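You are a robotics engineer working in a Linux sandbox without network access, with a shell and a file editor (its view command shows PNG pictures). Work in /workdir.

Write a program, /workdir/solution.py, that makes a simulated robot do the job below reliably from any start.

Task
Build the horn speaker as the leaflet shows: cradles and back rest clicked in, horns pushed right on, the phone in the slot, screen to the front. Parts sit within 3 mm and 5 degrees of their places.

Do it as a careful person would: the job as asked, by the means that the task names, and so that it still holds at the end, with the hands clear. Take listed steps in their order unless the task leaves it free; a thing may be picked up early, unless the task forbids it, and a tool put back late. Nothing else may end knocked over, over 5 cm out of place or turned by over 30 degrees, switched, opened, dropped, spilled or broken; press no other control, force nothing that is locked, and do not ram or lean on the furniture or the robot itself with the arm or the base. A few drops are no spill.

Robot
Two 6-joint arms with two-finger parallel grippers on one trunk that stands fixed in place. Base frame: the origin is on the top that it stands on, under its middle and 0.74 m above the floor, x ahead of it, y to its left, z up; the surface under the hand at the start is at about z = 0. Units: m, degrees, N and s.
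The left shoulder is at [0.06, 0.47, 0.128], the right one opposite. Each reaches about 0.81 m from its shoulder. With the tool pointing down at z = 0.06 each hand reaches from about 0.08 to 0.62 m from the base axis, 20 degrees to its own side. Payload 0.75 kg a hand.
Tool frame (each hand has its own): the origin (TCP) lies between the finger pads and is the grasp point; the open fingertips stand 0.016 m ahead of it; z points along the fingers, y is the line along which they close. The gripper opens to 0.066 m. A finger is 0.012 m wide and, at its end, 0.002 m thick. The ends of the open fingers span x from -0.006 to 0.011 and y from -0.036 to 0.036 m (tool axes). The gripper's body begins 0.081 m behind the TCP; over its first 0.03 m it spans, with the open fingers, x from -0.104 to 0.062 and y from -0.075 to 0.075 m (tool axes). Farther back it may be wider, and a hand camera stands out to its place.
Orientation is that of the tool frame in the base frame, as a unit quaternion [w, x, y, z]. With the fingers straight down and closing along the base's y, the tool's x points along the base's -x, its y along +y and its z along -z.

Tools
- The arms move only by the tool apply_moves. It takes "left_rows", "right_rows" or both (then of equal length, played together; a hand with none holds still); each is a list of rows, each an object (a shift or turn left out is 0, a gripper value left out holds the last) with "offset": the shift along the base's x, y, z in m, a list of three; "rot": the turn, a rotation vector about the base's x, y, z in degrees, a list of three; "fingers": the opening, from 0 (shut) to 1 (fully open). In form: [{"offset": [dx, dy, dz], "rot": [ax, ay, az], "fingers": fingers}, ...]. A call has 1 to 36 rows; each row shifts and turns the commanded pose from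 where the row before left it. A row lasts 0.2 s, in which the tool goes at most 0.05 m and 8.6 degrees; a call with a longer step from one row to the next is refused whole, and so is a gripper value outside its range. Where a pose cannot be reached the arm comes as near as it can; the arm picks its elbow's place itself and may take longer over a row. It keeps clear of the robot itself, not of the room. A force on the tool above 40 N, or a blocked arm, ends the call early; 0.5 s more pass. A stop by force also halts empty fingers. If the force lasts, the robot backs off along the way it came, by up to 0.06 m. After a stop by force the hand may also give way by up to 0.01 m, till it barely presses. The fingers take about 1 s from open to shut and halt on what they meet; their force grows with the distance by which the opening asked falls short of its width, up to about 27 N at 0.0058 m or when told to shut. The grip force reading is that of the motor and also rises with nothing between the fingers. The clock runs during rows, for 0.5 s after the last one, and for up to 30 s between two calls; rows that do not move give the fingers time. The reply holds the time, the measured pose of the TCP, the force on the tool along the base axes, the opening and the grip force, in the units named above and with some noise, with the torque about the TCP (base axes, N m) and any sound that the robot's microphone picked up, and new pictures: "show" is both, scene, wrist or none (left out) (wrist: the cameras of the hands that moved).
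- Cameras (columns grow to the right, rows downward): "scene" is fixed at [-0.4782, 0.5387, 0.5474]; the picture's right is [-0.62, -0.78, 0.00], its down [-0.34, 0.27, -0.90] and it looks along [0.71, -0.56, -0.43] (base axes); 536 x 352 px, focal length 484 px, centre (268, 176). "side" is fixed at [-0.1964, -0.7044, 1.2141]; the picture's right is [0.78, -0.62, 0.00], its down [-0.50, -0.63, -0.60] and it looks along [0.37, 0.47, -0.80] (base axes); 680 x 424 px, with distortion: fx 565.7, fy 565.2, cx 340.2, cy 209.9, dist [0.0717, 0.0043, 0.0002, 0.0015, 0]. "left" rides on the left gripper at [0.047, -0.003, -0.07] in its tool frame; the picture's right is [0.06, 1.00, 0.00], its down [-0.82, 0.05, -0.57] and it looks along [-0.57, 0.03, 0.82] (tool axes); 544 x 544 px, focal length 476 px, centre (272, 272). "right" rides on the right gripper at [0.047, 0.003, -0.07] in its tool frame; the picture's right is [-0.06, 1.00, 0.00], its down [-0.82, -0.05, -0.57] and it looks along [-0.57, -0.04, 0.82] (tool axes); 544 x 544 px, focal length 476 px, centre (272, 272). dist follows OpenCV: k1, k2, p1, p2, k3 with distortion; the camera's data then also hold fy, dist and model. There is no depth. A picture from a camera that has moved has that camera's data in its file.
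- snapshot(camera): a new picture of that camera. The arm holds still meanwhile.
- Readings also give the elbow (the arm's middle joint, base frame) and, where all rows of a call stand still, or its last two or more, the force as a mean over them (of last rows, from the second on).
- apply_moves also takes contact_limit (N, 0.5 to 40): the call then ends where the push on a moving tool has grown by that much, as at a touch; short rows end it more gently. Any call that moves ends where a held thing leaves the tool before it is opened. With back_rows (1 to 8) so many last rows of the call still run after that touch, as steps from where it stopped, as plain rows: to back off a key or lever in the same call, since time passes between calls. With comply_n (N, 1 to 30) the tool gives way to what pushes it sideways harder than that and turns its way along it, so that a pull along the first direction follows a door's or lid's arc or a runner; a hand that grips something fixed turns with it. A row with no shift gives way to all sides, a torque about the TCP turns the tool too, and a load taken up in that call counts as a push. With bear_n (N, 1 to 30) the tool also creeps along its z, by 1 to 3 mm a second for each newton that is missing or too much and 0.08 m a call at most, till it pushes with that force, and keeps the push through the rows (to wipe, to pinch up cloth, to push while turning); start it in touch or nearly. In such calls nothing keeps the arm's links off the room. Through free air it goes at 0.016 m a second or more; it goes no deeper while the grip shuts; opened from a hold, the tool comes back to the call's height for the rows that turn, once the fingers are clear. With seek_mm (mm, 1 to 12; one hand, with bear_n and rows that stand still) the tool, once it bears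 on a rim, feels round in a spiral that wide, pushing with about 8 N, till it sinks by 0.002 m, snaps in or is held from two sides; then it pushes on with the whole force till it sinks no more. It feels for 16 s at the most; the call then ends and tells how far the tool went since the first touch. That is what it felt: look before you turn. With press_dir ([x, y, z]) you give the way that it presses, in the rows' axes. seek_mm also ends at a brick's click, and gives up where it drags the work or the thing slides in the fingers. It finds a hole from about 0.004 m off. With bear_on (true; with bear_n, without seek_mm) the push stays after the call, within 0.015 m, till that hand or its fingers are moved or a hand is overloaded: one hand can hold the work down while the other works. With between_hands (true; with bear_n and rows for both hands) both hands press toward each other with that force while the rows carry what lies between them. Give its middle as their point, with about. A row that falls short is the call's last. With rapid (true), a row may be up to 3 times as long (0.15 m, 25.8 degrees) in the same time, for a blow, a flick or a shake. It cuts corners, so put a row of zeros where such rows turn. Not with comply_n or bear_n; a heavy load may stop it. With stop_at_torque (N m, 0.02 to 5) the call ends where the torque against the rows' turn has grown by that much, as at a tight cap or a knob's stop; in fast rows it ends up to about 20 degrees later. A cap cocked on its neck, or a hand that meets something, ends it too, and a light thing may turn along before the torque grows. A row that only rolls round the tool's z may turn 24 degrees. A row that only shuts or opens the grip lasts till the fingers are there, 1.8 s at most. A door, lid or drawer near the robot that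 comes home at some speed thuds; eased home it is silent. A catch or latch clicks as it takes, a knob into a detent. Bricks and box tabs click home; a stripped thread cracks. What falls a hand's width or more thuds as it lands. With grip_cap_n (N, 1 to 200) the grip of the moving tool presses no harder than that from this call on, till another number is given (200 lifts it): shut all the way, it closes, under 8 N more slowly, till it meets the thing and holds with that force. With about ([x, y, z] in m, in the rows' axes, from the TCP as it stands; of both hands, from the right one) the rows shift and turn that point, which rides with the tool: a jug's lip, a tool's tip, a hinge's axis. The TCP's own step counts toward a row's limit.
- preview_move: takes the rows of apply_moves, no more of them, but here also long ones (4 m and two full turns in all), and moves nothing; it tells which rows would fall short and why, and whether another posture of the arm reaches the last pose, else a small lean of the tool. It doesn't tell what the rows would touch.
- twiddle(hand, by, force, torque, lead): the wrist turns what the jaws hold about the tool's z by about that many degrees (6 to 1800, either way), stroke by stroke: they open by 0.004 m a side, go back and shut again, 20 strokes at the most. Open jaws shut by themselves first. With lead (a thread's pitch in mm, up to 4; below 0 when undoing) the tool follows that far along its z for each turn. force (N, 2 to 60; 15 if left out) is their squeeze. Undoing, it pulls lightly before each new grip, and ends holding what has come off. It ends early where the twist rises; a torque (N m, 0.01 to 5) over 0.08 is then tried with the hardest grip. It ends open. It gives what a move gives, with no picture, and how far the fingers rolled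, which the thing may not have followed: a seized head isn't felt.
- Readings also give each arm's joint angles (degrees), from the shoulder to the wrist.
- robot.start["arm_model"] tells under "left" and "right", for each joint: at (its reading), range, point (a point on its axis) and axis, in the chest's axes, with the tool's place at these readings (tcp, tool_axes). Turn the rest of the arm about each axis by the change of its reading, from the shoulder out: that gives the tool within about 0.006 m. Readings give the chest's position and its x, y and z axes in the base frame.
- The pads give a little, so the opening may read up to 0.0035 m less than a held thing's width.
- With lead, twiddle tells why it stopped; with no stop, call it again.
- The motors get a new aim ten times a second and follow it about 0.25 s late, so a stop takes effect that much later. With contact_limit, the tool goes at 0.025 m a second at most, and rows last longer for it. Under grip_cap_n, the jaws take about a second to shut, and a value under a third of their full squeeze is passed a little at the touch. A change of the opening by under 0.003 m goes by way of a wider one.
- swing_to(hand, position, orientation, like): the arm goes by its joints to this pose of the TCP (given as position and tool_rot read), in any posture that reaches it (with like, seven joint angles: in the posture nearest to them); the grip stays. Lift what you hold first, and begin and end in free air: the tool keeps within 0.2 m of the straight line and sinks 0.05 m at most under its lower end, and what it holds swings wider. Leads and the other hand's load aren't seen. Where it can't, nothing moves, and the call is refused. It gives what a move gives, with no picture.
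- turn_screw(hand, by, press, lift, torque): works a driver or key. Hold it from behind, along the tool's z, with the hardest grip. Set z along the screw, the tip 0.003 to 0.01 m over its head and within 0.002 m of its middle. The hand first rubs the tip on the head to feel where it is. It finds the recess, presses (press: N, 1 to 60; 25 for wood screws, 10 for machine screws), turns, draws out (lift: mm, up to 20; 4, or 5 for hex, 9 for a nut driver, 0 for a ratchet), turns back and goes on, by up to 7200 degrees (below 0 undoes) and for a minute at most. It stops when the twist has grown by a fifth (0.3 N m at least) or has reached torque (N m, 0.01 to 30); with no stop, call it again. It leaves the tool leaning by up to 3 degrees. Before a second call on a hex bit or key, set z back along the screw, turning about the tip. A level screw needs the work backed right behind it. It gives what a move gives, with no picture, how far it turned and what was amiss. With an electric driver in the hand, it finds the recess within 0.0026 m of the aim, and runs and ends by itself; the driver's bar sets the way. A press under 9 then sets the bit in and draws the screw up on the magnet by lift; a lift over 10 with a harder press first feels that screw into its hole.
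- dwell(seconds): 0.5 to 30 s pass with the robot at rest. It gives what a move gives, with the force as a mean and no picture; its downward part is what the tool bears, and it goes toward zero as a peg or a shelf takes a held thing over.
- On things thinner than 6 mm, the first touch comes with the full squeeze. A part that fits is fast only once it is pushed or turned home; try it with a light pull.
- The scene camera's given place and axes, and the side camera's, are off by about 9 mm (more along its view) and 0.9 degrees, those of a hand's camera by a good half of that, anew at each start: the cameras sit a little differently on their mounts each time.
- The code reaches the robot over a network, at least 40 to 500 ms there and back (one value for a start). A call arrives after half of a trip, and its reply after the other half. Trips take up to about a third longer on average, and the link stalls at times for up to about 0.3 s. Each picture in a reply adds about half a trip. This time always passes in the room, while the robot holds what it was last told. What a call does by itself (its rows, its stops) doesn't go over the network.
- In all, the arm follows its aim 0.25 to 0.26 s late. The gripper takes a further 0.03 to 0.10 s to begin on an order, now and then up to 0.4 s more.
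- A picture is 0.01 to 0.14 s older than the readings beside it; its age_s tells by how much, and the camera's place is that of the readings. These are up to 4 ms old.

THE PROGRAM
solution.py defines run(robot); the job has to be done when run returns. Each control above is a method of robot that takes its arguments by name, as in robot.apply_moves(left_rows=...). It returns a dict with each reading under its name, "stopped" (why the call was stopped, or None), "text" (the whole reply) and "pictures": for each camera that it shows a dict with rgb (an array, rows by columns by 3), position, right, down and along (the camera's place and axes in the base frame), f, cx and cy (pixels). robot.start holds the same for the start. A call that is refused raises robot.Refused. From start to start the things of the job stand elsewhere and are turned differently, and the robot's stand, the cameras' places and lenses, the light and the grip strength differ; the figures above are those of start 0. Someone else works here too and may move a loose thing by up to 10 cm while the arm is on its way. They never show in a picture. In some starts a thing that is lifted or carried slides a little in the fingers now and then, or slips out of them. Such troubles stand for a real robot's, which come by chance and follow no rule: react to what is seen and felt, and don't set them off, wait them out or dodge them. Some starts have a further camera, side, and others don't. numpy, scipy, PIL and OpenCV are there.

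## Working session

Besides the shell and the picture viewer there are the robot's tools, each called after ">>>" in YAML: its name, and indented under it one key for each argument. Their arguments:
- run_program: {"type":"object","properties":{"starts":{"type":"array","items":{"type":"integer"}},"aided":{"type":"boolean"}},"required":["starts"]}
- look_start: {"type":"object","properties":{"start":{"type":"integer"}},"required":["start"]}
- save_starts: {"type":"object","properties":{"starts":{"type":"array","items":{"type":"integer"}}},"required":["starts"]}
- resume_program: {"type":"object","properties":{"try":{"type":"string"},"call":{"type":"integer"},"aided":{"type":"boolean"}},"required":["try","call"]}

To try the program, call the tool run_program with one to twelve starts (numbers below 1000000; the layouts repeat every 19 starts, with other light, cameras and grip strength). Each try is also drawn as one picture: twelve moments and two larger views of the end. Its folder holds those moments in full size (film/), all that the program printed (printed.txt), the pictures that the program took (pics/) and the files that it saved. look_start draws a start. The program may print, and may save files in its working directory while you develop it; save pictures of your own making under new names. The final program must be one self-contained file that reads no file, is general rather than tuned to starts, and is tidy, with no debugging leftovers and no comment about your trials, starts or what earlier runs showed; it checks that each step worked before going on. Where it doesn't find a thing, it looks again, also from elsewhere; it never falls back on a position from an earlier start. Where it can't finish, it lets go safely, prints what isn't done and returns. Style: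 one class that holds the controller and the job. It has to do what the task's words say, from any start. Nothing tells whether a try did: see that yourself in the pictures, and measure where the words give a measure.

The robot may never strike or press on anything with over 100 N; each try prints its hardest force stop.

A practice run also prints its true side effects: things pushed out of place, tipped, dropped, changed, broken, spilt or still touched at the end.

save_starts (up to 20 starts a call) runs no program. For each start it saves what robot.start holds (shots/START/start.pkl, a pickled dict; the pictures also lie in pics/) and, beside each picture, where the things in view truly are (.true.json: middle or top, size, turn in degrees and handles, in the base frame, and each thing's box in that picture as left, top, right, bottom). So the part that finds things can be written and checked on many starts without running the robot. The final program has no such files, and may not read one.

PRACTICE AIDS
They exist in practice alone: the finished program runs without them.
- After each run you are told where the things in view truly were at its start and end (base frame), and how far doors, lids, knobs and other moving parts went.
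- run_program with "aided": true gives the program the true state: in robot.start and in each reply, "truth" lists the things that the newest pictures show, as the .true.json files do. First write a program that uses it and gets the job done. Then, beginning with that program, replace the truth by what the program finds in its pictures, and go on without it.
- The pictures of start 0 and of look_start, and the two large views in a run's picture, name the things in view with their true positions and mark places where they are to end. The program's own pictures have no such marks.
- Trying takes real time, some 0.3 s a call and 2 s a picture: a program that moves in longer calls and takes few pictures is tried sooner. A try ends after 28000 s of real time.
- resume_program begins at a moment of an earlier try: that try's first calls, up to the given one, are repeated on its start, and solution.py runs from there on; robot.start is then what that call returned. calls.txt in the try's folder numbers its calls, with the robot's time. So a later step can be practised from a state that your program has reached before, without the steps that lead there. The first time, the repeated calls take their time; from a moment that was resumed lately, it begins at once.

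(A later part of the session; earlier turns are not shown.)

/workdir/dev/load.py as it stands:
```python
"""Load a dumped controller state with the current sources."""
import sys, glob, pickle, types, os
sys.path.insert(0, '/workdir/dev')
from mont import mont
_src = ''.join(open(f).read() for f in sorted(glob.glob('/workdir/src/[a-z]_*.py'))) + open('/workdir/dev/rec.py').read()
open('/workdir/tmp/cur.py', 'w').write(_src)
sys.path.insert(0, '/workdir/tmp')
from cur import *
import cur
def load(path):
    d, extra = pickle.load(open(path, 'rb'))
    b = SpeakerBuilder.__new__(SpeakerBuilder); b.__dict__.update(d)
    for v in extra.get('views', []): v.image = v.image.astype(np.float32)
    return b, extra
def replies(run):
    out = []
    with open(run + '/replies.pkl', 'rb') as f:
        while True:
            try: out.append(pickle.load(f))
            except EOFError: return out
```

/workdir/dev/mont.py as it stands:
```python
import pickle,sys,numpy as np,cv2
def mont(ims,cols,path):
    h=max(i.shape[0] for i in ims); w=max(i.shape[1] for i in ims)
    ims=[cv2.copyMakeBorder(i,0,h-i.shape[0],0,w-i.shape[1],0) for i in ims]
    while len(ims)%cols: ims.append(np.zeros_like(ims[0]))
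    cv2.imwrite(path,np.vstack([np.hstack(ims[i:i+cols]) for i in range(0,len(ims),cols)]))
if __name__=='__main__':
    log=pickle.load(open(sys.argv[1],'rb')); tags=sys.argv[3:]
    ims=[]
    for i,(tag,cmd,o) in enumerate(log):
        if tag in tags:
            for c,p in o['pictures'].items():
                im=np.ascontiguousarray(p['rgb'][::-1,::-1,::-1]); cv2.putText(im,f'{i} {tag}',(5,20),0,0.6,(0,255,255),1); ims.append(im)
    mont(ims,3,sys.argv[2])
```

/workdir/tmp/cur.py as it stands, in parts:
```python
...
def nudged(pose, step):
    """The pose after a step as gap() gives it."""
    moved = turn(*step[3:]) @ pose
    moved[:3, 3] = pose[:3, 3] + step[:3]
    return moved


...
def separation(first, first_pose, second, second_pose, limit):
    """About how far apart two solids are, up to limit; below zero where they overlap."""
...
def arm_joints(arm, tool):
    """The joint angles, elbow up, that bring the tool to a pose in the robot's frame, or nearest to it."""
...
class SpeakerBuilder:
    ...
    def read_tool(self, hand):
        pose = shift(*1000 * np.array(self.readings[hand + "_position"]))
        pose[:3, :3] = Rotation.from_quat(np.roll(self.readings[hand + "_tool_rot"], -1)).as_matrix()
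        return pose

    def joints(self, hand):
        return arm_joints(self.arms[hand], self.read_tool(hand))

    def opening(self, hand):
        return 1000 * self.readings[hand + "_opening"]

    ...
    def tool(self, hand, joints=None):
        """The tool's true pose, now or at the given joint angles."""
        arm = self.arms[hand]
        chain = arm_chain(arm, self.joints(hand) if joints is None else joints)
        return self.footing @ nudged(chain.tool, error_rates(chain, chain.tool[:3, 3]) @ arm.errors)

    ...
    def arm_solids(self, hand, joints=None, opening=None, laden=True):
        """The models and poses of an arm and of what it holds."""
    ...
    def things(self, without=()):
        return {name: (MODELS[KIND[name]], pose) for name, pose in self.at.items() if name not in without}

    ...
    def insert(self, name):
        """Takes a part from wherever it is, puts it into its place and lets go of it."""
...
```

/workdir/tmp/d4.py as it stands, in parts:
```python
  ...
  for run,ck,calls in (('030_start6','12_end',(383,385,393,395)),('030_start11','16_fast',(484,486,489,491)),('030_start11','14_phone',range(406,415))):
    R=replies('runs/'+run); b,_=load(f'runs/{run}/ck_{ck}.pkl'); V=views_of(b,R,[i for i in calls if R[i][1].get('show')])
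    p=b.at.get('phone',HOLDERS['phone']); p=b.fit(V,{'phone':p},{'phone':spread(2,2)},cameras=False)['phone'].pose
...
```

```bash
cd /workdir && python3 - <<'E'
import sys; sys.path.insert(0,'/workdir/dev')
from load import *
R=replies('runs/031_start13'); b,_=load('runs/031_start13/ck_09_back_rest.pkl')
for i in (300,304,305):
    b.readings=R[i][2]; print(i,b.joints('left').round(),R[i][2]['left_joint angles'],R[i][2]['text'][:420].replace('\n',' '))
for run,ck,call in (('031_start16','11_fast',382),('031_start18','11_fast',347)):
  R=replies('runs/'+run); b,_=load(f'runs/{run}/ck_{ck}.pkl'); n,kw,o=R[call]; h='left'
  b.readings=R[call-1][2]; T=b.read_tool(h); print(run,kw[h+'_rows'][0].get('fingers'),b.opening(h),o['text'][:100], R[call-1][2]['time_s'],o['time_s'])
  for r in kw[h+'_rows'][:14]:
    T=nudged(T,np.r_[1000*np.array(r['offset']),r.get('rot',[0,0,0])]); j=arm_joints(b.arms[h],T)
    print(b.tool(h,j)[:3,3].round(),j.round(),[sorted((round(separation(s,p,o2,p2,60)),a,c) for a,(s,p) in b.arm_solids(h,j,op).items() for c,(o2,p2) in b.things().items())[0] for op in (0,33,66)])
E
```

```text
300 [-94.  34.  84.   6. 107.  -2.] [94.2, 22.4, 0.0, 95.4, -5.6, 106.9, 2.2] time_s: 837.8 left_position: [0.0571, 0.1748, 0.1012] left_tool_rot: [-0.217, 0.667, 0.639, 0.315] left_wrist_force: [0.3, -0.4, 0.3] left_wrist_torque: [0.04, -0.04, 0.01] left_opening: 0.0637 left_gripper_force: 0.0 left_joint angles: [94.2, 22.4, 0.0, 95.4, -5.6, 106.9, 2.2] left_elbow: [0.0484, 0.3001, 0.3826] left hand out of reach, approached as far as the arm can: row 8 (row 8: the arm would meet the robot's b
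304 [-94.  34.  84.   6. 107.  -2.] [94.3, 22.6, 0.0, 95.6, -5.7, 106.7, 2.2] time_s: 844.4 left_position: [0.0571, 0.1754, 0.0995] left_tool_rot: [-0.217, 0.668, 0.637, 0.318] left_wrist_force: [0.2, -0.1, 0.4] left_wrist_torque: [0.07, 0.02, 0.05] left_opening: 0.0637 left_gripper_force: 0.1 left_joint angles: [94.3, 22.6, 0.0, 95.6, -5.7, 106.7, 2.2] left_elbow: [0.047, 0.3017, 0.3833] left hand out of reach, approached as far as the arm can: row 1 (row 1: the arm would meet the robot's bod
305 [-94.  34.  84.   6. 107.  -2.] [94.3, 22.6, 0.0, 95.6, -5.7, 106.6, 2.2] time_s: 845.5 left_position: [0.057, 0.1753, 0.0992] left_tool_rot: [-0.217, 0.668, 0.637, 0.318] left_wrist_force: [0.8, -0.4, 1.1] left_wrist_torque: [0.07, -0.01, 0.01] left_opening: 0.0637 left_gripper_force: 0.0 left_joint angles: [94.3, 22.6, 0.0, 95.6, -5.7, 106.6, 2.2] left_elbow: [0.047, 0.3017, 0.3833] left hand out of reach, approached as far as the arm can: row 1 (row 1: the arm would meet the robot's bod
031_start16 1.0 0.0 time_s: 997.9
left_position: [0.2364, 0.13, 0.1538]
left_tool_rot: [0.08, 0.891, 0.411, -0.175]
left 987.3 997.9
[-22.  -5. 146.] [-94.  27.  84.  40.  78. -14.] [(7, 'finger+', 'phone'), (-4, 'finger+', 'phone'), (-3, 'finger+', 'phone')]
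[-22.  -5. 161.] [-94.  26.  82.  39.  80. -12.] [(7, 'finger+', 'phone'), (-4, 'finger+', 'phone'), (4, 'finger+', 'phone')]
[-27.  -6. 177.] [-95.  25.  80.  39.  82. -11.] [(12, 'finger+', 'phone'), (1, 'finger+', 'phone'), (10, 'finger+', 'phone')]
[-27.  -6. 192.] [-95.  24.  78.  39.  83.  -9.] [(12, 'finger+', 'phone'), (12, 'finger+', 'phone'), (19, 'finger+', 'phone')]
[-27.  -6. 207.] [-95.  24.  76.  39.  86.  -7.] [(19, 'finger-', 'phone'), (23, 'finger+', 'phone'), (25, 'finger-', 'phone')]
[-27.  -5. 222.] [-95.  23.  74.  39.  88.  -5.] [(30, 'hand', 'stand'), (25, 'finger-', 'phone'), (30, 'hand', 'stand')]
[-27.  -5. 230.] [-95.  23.  73.  39.  89.  -4.] [(33, 'hand', 'stand'), (32, 'finger-', 'phone'), (33, 'hand', 'stand')]
[-27.  -5. 239.] [-95.  23.  71.  39.  90.  -3.] [(34, 'hand', 'stand'), (34, 'hand', 'stand'), (34, 'hand', 'stand')]
[-16.   4. 230.] [-92.  22.  72.  35.  89.   2.] [(35, 'finger+', 'phone'), (32, 'finger-', 'phone'), (28, 'finger-', 'phone')]
[ -8.  11. 225.] [-89.  22.  73.  32.  89.   7.] [(28, 'finger+', 'phone'), (28, 'finger-', 'phone'), (22, 'finger-', 'phone')]
[ -2.  17. 221.] [-87.  21.  74.  28.  88.  12.] [(23, 'finger+', 'phone'), (23, 'finger-', 'phone'), (18, 'finger-', 'phone')]
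[  4.  24. 217.] [-85.  20.  74.  25.  88.  17.] [(22, 'finger+', 'phone'), (19, 'finger-', 'phone'), (16, 'finger-', 'phone')]
[  9.  30. 214.] [-82.  19.  75.  21.  87.  22.] [(19, 'finger+', 'phone'), (17, 'finger-', 'phone'), (17, 'finger-', 'phone')]
[ 14.  36. 212.] [-80.  18.  75.  18.  87.  27.] [(21, 'finger+', 'phone'), (21, 'finger-', 'phone'), (21, 'finger-', 'phone')]
031_start18 1.0 0.0 time_s: 874.4
left_position: [0.1323, 0.3069, 0.1364]
left_tool_rot: [-0.059, 0.824, 0.562, -0.035]
 865.2 874.4
[-23.  -6. 140.] [-93.  27.  84.  39.  78. -19.] [(7, 'finger+', 'phone'), (-4, 'finger+', 'phone'), (-4, 'finger+', 'phone')]
[-29.   8. 139.] [-94.  25.  87.  39.  78. -20.] [(10, 'finger-', 'phone'), (0, 'finger+', 'phone'), (-4, 'finger+', 'phone')]
[-34.  19. 141.] [-95.  23.  89.  39.  78. -21.] [(13, 'finger-', 'phone'), (5, 'finger+', 'phone'), (-4, 'finger+', 'phone')]
[-39.  31. 142.] [-96.  21.  92.  38.  79. -22.] [(17, 'finger-', 'phone'), (9, 'finger+', 'phone'), (0, 'finger+', 'phone')]
[-44.  42. 144.] [-97.  19.  94.  38.  79. -23.] [(20, 'finger-', 'phone'), (15, 'finger+', 'phone'), (9, 'finger+', 'phone')]
[-48.  54. 145.] [-98.  17.  97.  38.  79. -24.] [(29, 'finger-', 'phone'), (22, 'finger+', 'phone'), (19, 'finger+', 'phone')]
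[-51.  66. 146.] [-98.  15.  99.  38.  79. -25.] [(30, 'hand', 'stand'), (28, 'finger-', 'duct'), (29, 'finger+', 'phone')]
[-55.  79. 146.] [-99.  13. 102.  38.  79. -26.] [(30, 'finger+', 'left horn'), (28, 'finger-', 'left horn'), (30, 'finger-', 'left horn')]
[-58.  91. 146.] [-100.   11.  104.   37.   79.  -27.] [(27, 'finger+', 'left horn'), (27, 'finger+', 'left horn'), (27, 'finger-', 'left horn')]
[-60. 103. 146.] [-101.    9.  107.   37.   79.  -27.] [(25, 'finger+', 'left horn'), (23, 'finger-', 'left horn'), (25, 'finger-', 'left horn')]
[-62. 116. 145.] [-102.    7.  109.   37.   80.  -28.] [(23, 'finger+', 'left horn'), (22, 'finger-', 'left horn'), (23, 'finger-', 'left horn')]
[-64. 128. 144.] [-103.    5.  112.   37.   80.  -29.] [(20, 'finger-', 'left horn'), (21, 'finger-', 'left horn'), (24, 'finger-', 'left horn')]
[-65. 141. 143.] [-104.    3.  114.   37.   80.  -30.] [(15, 'finger-', 'left horn'), (18, 'finger-', 'left horn'), (26, 'finger-', 'left horn')]
[-66. 153. 141.] [-105.    1.  117.   37.   80.  -31.] [(15, 'finger+', 'left horn'), (17, 'finger-', 'left horn'), (25, 'finger-', 'left horn')]
```

```bash
cd /workdir && ls && wc -l src/*.py
```

```text
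build.sh
dev
pics
runs
shots
solution.py
src
start0
tmp
tools_view.py
   331 src/a_geometry.py
   254 src/b_vision.py
    59 src/c_arm.py
   285 src/d_control.py
   288 src/e_seeing.py
   132 src/f_finding.py
   385 src/g_handling.py
   255 src/h_job.py
  1989 total
```

```bash
cd /workdir && cat src/d_control.py
```

```text
class SpeakerBuilder:
    """The controller of both arms, and the job. A step that can't be done raises RuntimeError."""

    def __init__(self, robot):
        self.robot = robot
        self.readings = robot.start
        self.random = np.random.default_rng(0)
        self.footing = shift(-180)  # the robot's frame in the board's
        self.at = {}  # poses of the things that no hand holds
        self.last_seen = {name: np.array([100.0, 100, 0]) for name in PLACES}  # where to look first for a lost part
        self.placed = []  # the parts that have been put on the base
        self.doubted = None  # the part that has last been looked for again because it matched poorly
        self.clicks = 0  # how many tabs have been heard to click in, and not to pop out again
        self.arms = {hand: self.new_arm(hand) for hand in HANDS}
        for hand, arm in self.arms.items():
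            arm.aim = self.joints(hand)

    def new_arm(self, hand):
        start = self.robot.start
        build = start["arm_model"][hand]
        points = 1000 * np.array([build["point"][1], build["point"][3], build["point"][5], build["tcp"]])
        mount = inverse(self.read_tool(hand)) @ self.new_view(start["pictures"][hand], hand).pose
        return SimpleNamespace(
            shoulder=points[0] + 1000 * np.array(start["chest position"]),
            lengths=np.linalg.norm(np.diff(points, axis=0), axis=1), mount=mount, band=DEAD_BAND.copy(),
            in_step=np.zeros(6, bool),  # whether each joint's aim is known; the robot shifts it in contact
            errors=np.zeros(len(ERROR_SPREAD)), doubt=np.diag(ERROR_SPREAD ** 2), part=None, grasp=None)

    # ------------------------------------------------------------------------ where the arms are

    def read_tool(self, hand):
        pose = shift(*1000 * np.array(self.readings[hand + "_position"]))
        pose[:3, :3] = Rotation.from_quat(np.roll(self.readings[hand + "_tool_rot"], -1)).as_matrix()
        return pose

    def joints(self, hand):
        return arm_joints(self.arms[hand], self.read_tool(hand))

    def opening(self, hand):
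        return 1000 * self.readings[hand + "_opening"]

    def force(self, hand):
        reading = self.readings.get(hand + "_mean force", self.readings[hand + "_wrist_force"])
        return self.footing[:3, :3] @ reading

    def tool(self, hand, joints=None):
        """The tool's true pose, now or at the given joint angles."""
        arm = self.arms[hand]
        chain = arm_chain(arm, self.joints(hand) if joints is None else joints)
        return self.footing @ nudged(chain.tool, error_rates(chain, chain.tool[:3, 3]) @ arm.errors)

    def solve(self, hand, tool, slack=0.0):
        """The joint angles for a true pose of the tool, or None where the arm can't take it."""
        arm = self.arms[hand]
        wanted = inverse(self.footing) @ tool
        joints = arm_joints(arm, wanted)
        for _ in range(3):
            chain = arm_chain(arm, joints)
            error = error_rates(chain, chain.tool[:3, 3]) @ arm.errors
            joints = arm_joints(arm, nudged(wanted, -error))
        inside = (joints > JOINT_LOW - slack).all() and (joints < JOINT_HIGH + slack).all()
        return joints if inside else None

    def reachable(self, hand, tool):
        joints = self.solve(hand, tool, slack=6)
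        if joints is None:
            raise RuntimeError(f"the {hand} arm can't reach")
        return joints

    def holder(self, name):
        return next((hand for hand, arm in self.arms.items() if arm.part == name), None)

    def pose_of(self, name):
        hand = self.holder(name)
        return self.tool(hand) @ self.arms[hand].grasp.grip if hand else self.at[name]

    def set_pose(self, name, pose):
        hand = self.holder(name)
        if hand:
            self.arms[hand].grasp.grip = inverse(self.tool(hand)) @ pose
        else:
            self.at[name] = pose

    def forget(self, name):
        """Gives up what is known of a part's pose, but for where to look for it."""
        if name in self.at:
            self.last_seen[name] = carry(self.at.pop(name), MODELS[KIND[name]].middle)

    def arm_solids(self, hand, joints=None, opening=None, laden=True):
        """The models and poses of an arm and of what it holds."""
        arm = self.arms[hand]
        joints = self.joints(hand) if joints is None else joints
        tool = self.tool(hand, joints)
        solids = hand_solids(tool, self.opening(hand) if opening is None else opening)
        solids["forearm"] = (MODELS["link"], self.footing @ arm_chain(arm, joints).fore)
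        if arm.part and laden:
            solids[arm.part] = (MODELS[KIND[arm.part]], tool @ arm.grasp.grip)
        return solids

    def things(self, without=()):
        return {name: (MODELS[KIND[name]], pose) for name, pose in self.at.items() if name not in without}

    def clearance(self, solids, obstacles, limit=20.0):
        least = min(carry(pose, shape.corners)[:, 2].min() for shape, pose in solids.values())
        for (shape, pose), (other, other_pose) in itertools.product(solids.values(), obstacles.values()):
            if least < -3:
                break
            least = min(least, separation(shape, pose, other, other_pose, limit))
        return min(least, limit)

    # ------------------------------------------------------------------------------------ moving

    def play(self, hand, rows, **options):
        try:
            self.readings = self.robot.apply_moves(**{hand + "_rows": rows}, **options)
        except self.robot.Refused as refusal:
            raise RuntimeError(f"the robot refused a move ({refusal})") from refusal
        heard = str(self.readings.get("heard"))
        self.clicks += heard.count("snap") - heard.count("pop")

    def send(self, hand, aims, pace=35.0, fingers=None, rest=0, **options):
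        """Leads the arm's aim through these joint angles; tells why it was stopped, if it was."""
        arm = self.arms[hand]
        aims, rows, passed = [arm.aim, *aims], [], [arm.aim]
        for start, end in zip(aims, aims[1:]):
            step = gap(arm_chain(arm, start).tool, arm_chain(arm, end).tool)
            distance, angle = sizes(step)
            count = int(max(distance / pace, angle / 7)) + 1
            rows += [{"offset": list(step[:3] / count / 1000), "rot": list(step[3:] / count)}] * count
            passed += list(np.linspace(start, end, int(distance) + 2))
        rows += [{"offset": [0, 0, 0]}] * rest
        if fingers is not None:
            rows = [dict(row, fingers=min(fingers / FULL_OPENING, 1.0)) for row in rows]
        arm.aim = aims[-1]
        arm.in_step &= "bear_n" not in options
        for first in range(0, len(rows), 36):
            self.play(hand, rows[first:first + 36], **options)
            if self.readings["stopped"]:  # the aim is left on its way, as far along as the tool got
                got = self.read_tool(hand)
                arm.aim = min(passed, key=lambda aim: sum(sizes(gap(arm_chain(arm, aim).tool, got))))
                arm.in_step[:] = False
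                break
        if arm.part and self.opening(hand) < max(arm.grasp.width - 8, 1.5):
            name, self.last_seen[arm.part], arm.part = arm.part, self.tool(hand)[:3, 3], None
            raise RuntimeError(f"the {name} slipped out of the fingers")
        return self.readings["stopped"]

    def drive(self, hand, path, **options):
        """Takes the arm through free air along a path of joint angles, leading each joint by its dead band."""
        arm = self.arms[hand]
        start = self.joints(hand)
        reach = np.linalg.norm((arm_chain(arm, path[-1]).pivots[4] - arm.shoulder)[:2])
        band = arm.band * (1, 0.6 + reach / 600, 1, 1, 1, 1)  # the shoulder's friction grows with its load
        lead = first_lead = np.clip(arm.aim - start, -band - 0.3, band + 0.3)
        arm.aim = start + lead
        place, aims = start, []
        for joints in path:
            moves = np.abs(joints - place) > 0.04
            lead = np.where(moves, np.sign(joints - place) * band, lead)
            place = np.where(moves, joints, place)
            aims.append(place + lead)
        stopped = self.send(hand, aims, **options)
        if not stopped:
            end, far = self.joints(hand), np.abs(place - start) > 4
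            reversed_ = (np.abs(lead - first_lead) > 1.2 * band) & ~far & arm.in_step
            short = np.clip((place - end) * np.sign(lead), -0.3, 0.3)
            arm.band = np.clip(arm.band + 0.12 * short * reversed_, 0.7 * DEAD_BAND, 2.5 * DEAD_BAND)
            trailing = ((end - start) * np.sign(lead) > 0.1) | far
            arm.aim = arm.aim + (end + np.sign(lead) * band - arm.aim) * trailing * np.where(arm.in_step, 0.5, 0.9)
            arm.in_step |= trailing
        return stopped

    def glide(self, hand, tool, pace=12.0, **options):
        """Takes the tool straight to a pose."""
        start = self.tool(hand)
        step = gap(start, tool)
        distance, angle = sizes(step)
        count = int(max(distance / 8, angle / 4)) + 1
        path = [self.reachable(hand, nudged(start, step * (i + 1) / count)) for i in range(count)]
        return self.drive(hand, path, pace=pace, **options)

    def settle(self, hand, tool, within):
        """Corrects the tool's pose until the fingertips lie about as near to their place as asked."""
        for _ in range(2):
            if max(sizes(gap(self.tool(hand) @ PINCH, tool @ PINCH))) > within:
                self.glide(hand, tool)

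    def grip(self, hand, opening):
        self.send(hand, [], fingers=opening, rest=3)

    def detours(self, hand, start, goal):
        """Paths of joint angles from start to goal: the straight one, then ones that go up and round."""
        shoulder = carry(self.footing, self.arms[hand].shoulder)

        def raised(pose, height, pulls=(0, 0.1, 0.2)):
            lifted = (shift(*pull * (shoulder - pose[:3, 3])[:2], max(0, height - pose[2, 3])) @ pose for pull in pulls)
            return next((joints for joints in (self.solve(hand, pose) for pose in lifted) if joints is not None), None)

        def through(*stops):
            stops, path = [start, *(joints for joints in stops if joints is not None), goal], []
            for a, b in zip(stops, stops[1:]):
                count = int(max(np.abs(b - a)[:3].max() / 2.5, np.abs(b - a).max() / 6) + 0.98)
                path += [a + (b - a) * (i + 1) / count for i in range(count)]
            return path or [goal]

        def climb(pose, height):
            return [raised(pose, level) for level in (*np.arange(pose[2, 3], height - 10, 30), height)]

        yield through()
        for attempt in range(50):
            height, back = 140 + 50 * (attempt % 4), 60 * (attempt // 4 % 2)
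            first, last = (self.tool(hand, joints) @ shift(z=-back) for joints in (start, goal))
            middle = (start + goal) / 2 + self.random.normal((0, -15, 0, 0, 0, 0), (20, 15, 15, 10, 15, 15))
            aside = [raised(pose, height, self.random.uniform(0.1, 0.5, 3)) for pose in (first, last)]
            between = [] if attempt < 8 else aside if attempt % 3 else [np.clip(middle, JOINT_LOW, JOINT_HIGH)]
            yield through(*climb(first, height), *between, *climb(last, height)[::-1])

    def plan(self, hand, goal, opening=None):
        """A path of joint angles that keeps the arm and its load clear, also as the fingers go to an opening."""
        start, part = self.joints(hand), self.arms[hand].part
        obstacles = [*self.things().values(), *self.arm_solids(OTHER[hand]).values()]

        def room(joints):
            solids = self.arm_solids(hand, joints)
            if part:
                solids["slid"] = (solids[part][0], shift(z=-SLIDE) @ solids[part][1])
            elif opening is not None and abs(opening - self.opening(hand)) > 2:
                later = hand_solids(solids["hand"][1], opening)
                solids.update({"later " + name: later[name] for name in ("finger+", "finger-")})
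            return np.array([[carry(pose, shape.corners)[:, 2].min(),
                              *(separation(shape, pose, *obstacle, 17) for obstacle in obstacles)]
                             for shape, pose in solids.values()])

        ends = [(joints, room(joints)) for joints in (start, goal)]

        def free(joints, wanted, share, growth):
            """Two solids may be close only near an end of the path at which they are close."""
            near = np.minimum(*(np.minimum(there - 1.5, share * there) + growth * np.abs(joints - end).max()
                                for end, there in ends))
            return (room(joints) >= np.minimum(near, wanted)).all()

        for care in ((15, 1, 0.7), (12, 0.7, 0.3), (7, 0.4, 0.05)):
            for path in self.detours(hand, start, goal):
                if all(free(path[i], *care) for i in self.random.permutation(len(path))):
                    return path
        raise RuntimeError(f"the {hand} arm finds no free way")

    def travel(self, hand, goal, fingers=None, **options):
        """Takes the arm to joint angles, round whatever is in the way."""
        stopped = self.drive(hand, self.plan(hand, goal, fingers), fingers=fingers, **options)
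        if stopped:
            raise RuntimeError(f"the {hand} arm was stopped on its way: {stopped}")

    def park(self, hand):
        home = arm_joints(self.arms[hand], shift(230, SIDE[hand] * 360, 250) @ pointing(-SIDE[hand] * 45))
        if np.abs(home - self.joints(hand)).max() > 5:
            self.travel(hand, home)

    def swing(self, hand, point, move):
        """The turn of the wrist alone that moves a point sideways; the wrist has little friction."""
        chain = arm_chain(self.arms[hand], self.joints(hand))
        lever = carry(inverse(self.footing), point) - chain.pivots[4]
        spin = np.cross(lever, move @ self.footing[:3, :3]) / (lever @ lever) / RAD
        return np.r_[0, 0, 0, np.linalg.solve(chain.axes[3:].T, spin)]

    def flex(self, hand, point, force):
        """How far the aim has to lie beyond the joints for a point to push with a force."""
        rates = jacobian(arm_chain(self.arms[hand], self.joints(hand)), carry(inverse(self.footing), point))[:3]
        return (force @ self.footing[:3, :3]) @ rates / RAD / STIFFNESS

    def rub(self, hand, changes, newtons, pace=0.7, rest=2):
        """Leads the aim through these changes of the joints while the tool bears down."""
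        aims = [self.arms[hand].aim + change for change in changes]
        self.send(hand, aims, pace=pace, rest=rest, bear_n=newtons, press_dir=list(DOWN))

    def relax(self, hand):
        """Gives way until the tool no longer presses on anything."""
        for _ in range(4):
            self.send(hand, [], rest=3)
            if np.linalg.norm(self.force(hand)) < 3:
                break
            change = self.flex(hand, self.tool(hand)[:3, 3], 0.7 * self.force(hand))
            self.send(hand, [self.arms[hand].aim + change], pace=4)
        self.arms[hand].aim = self.joints(hand)
```

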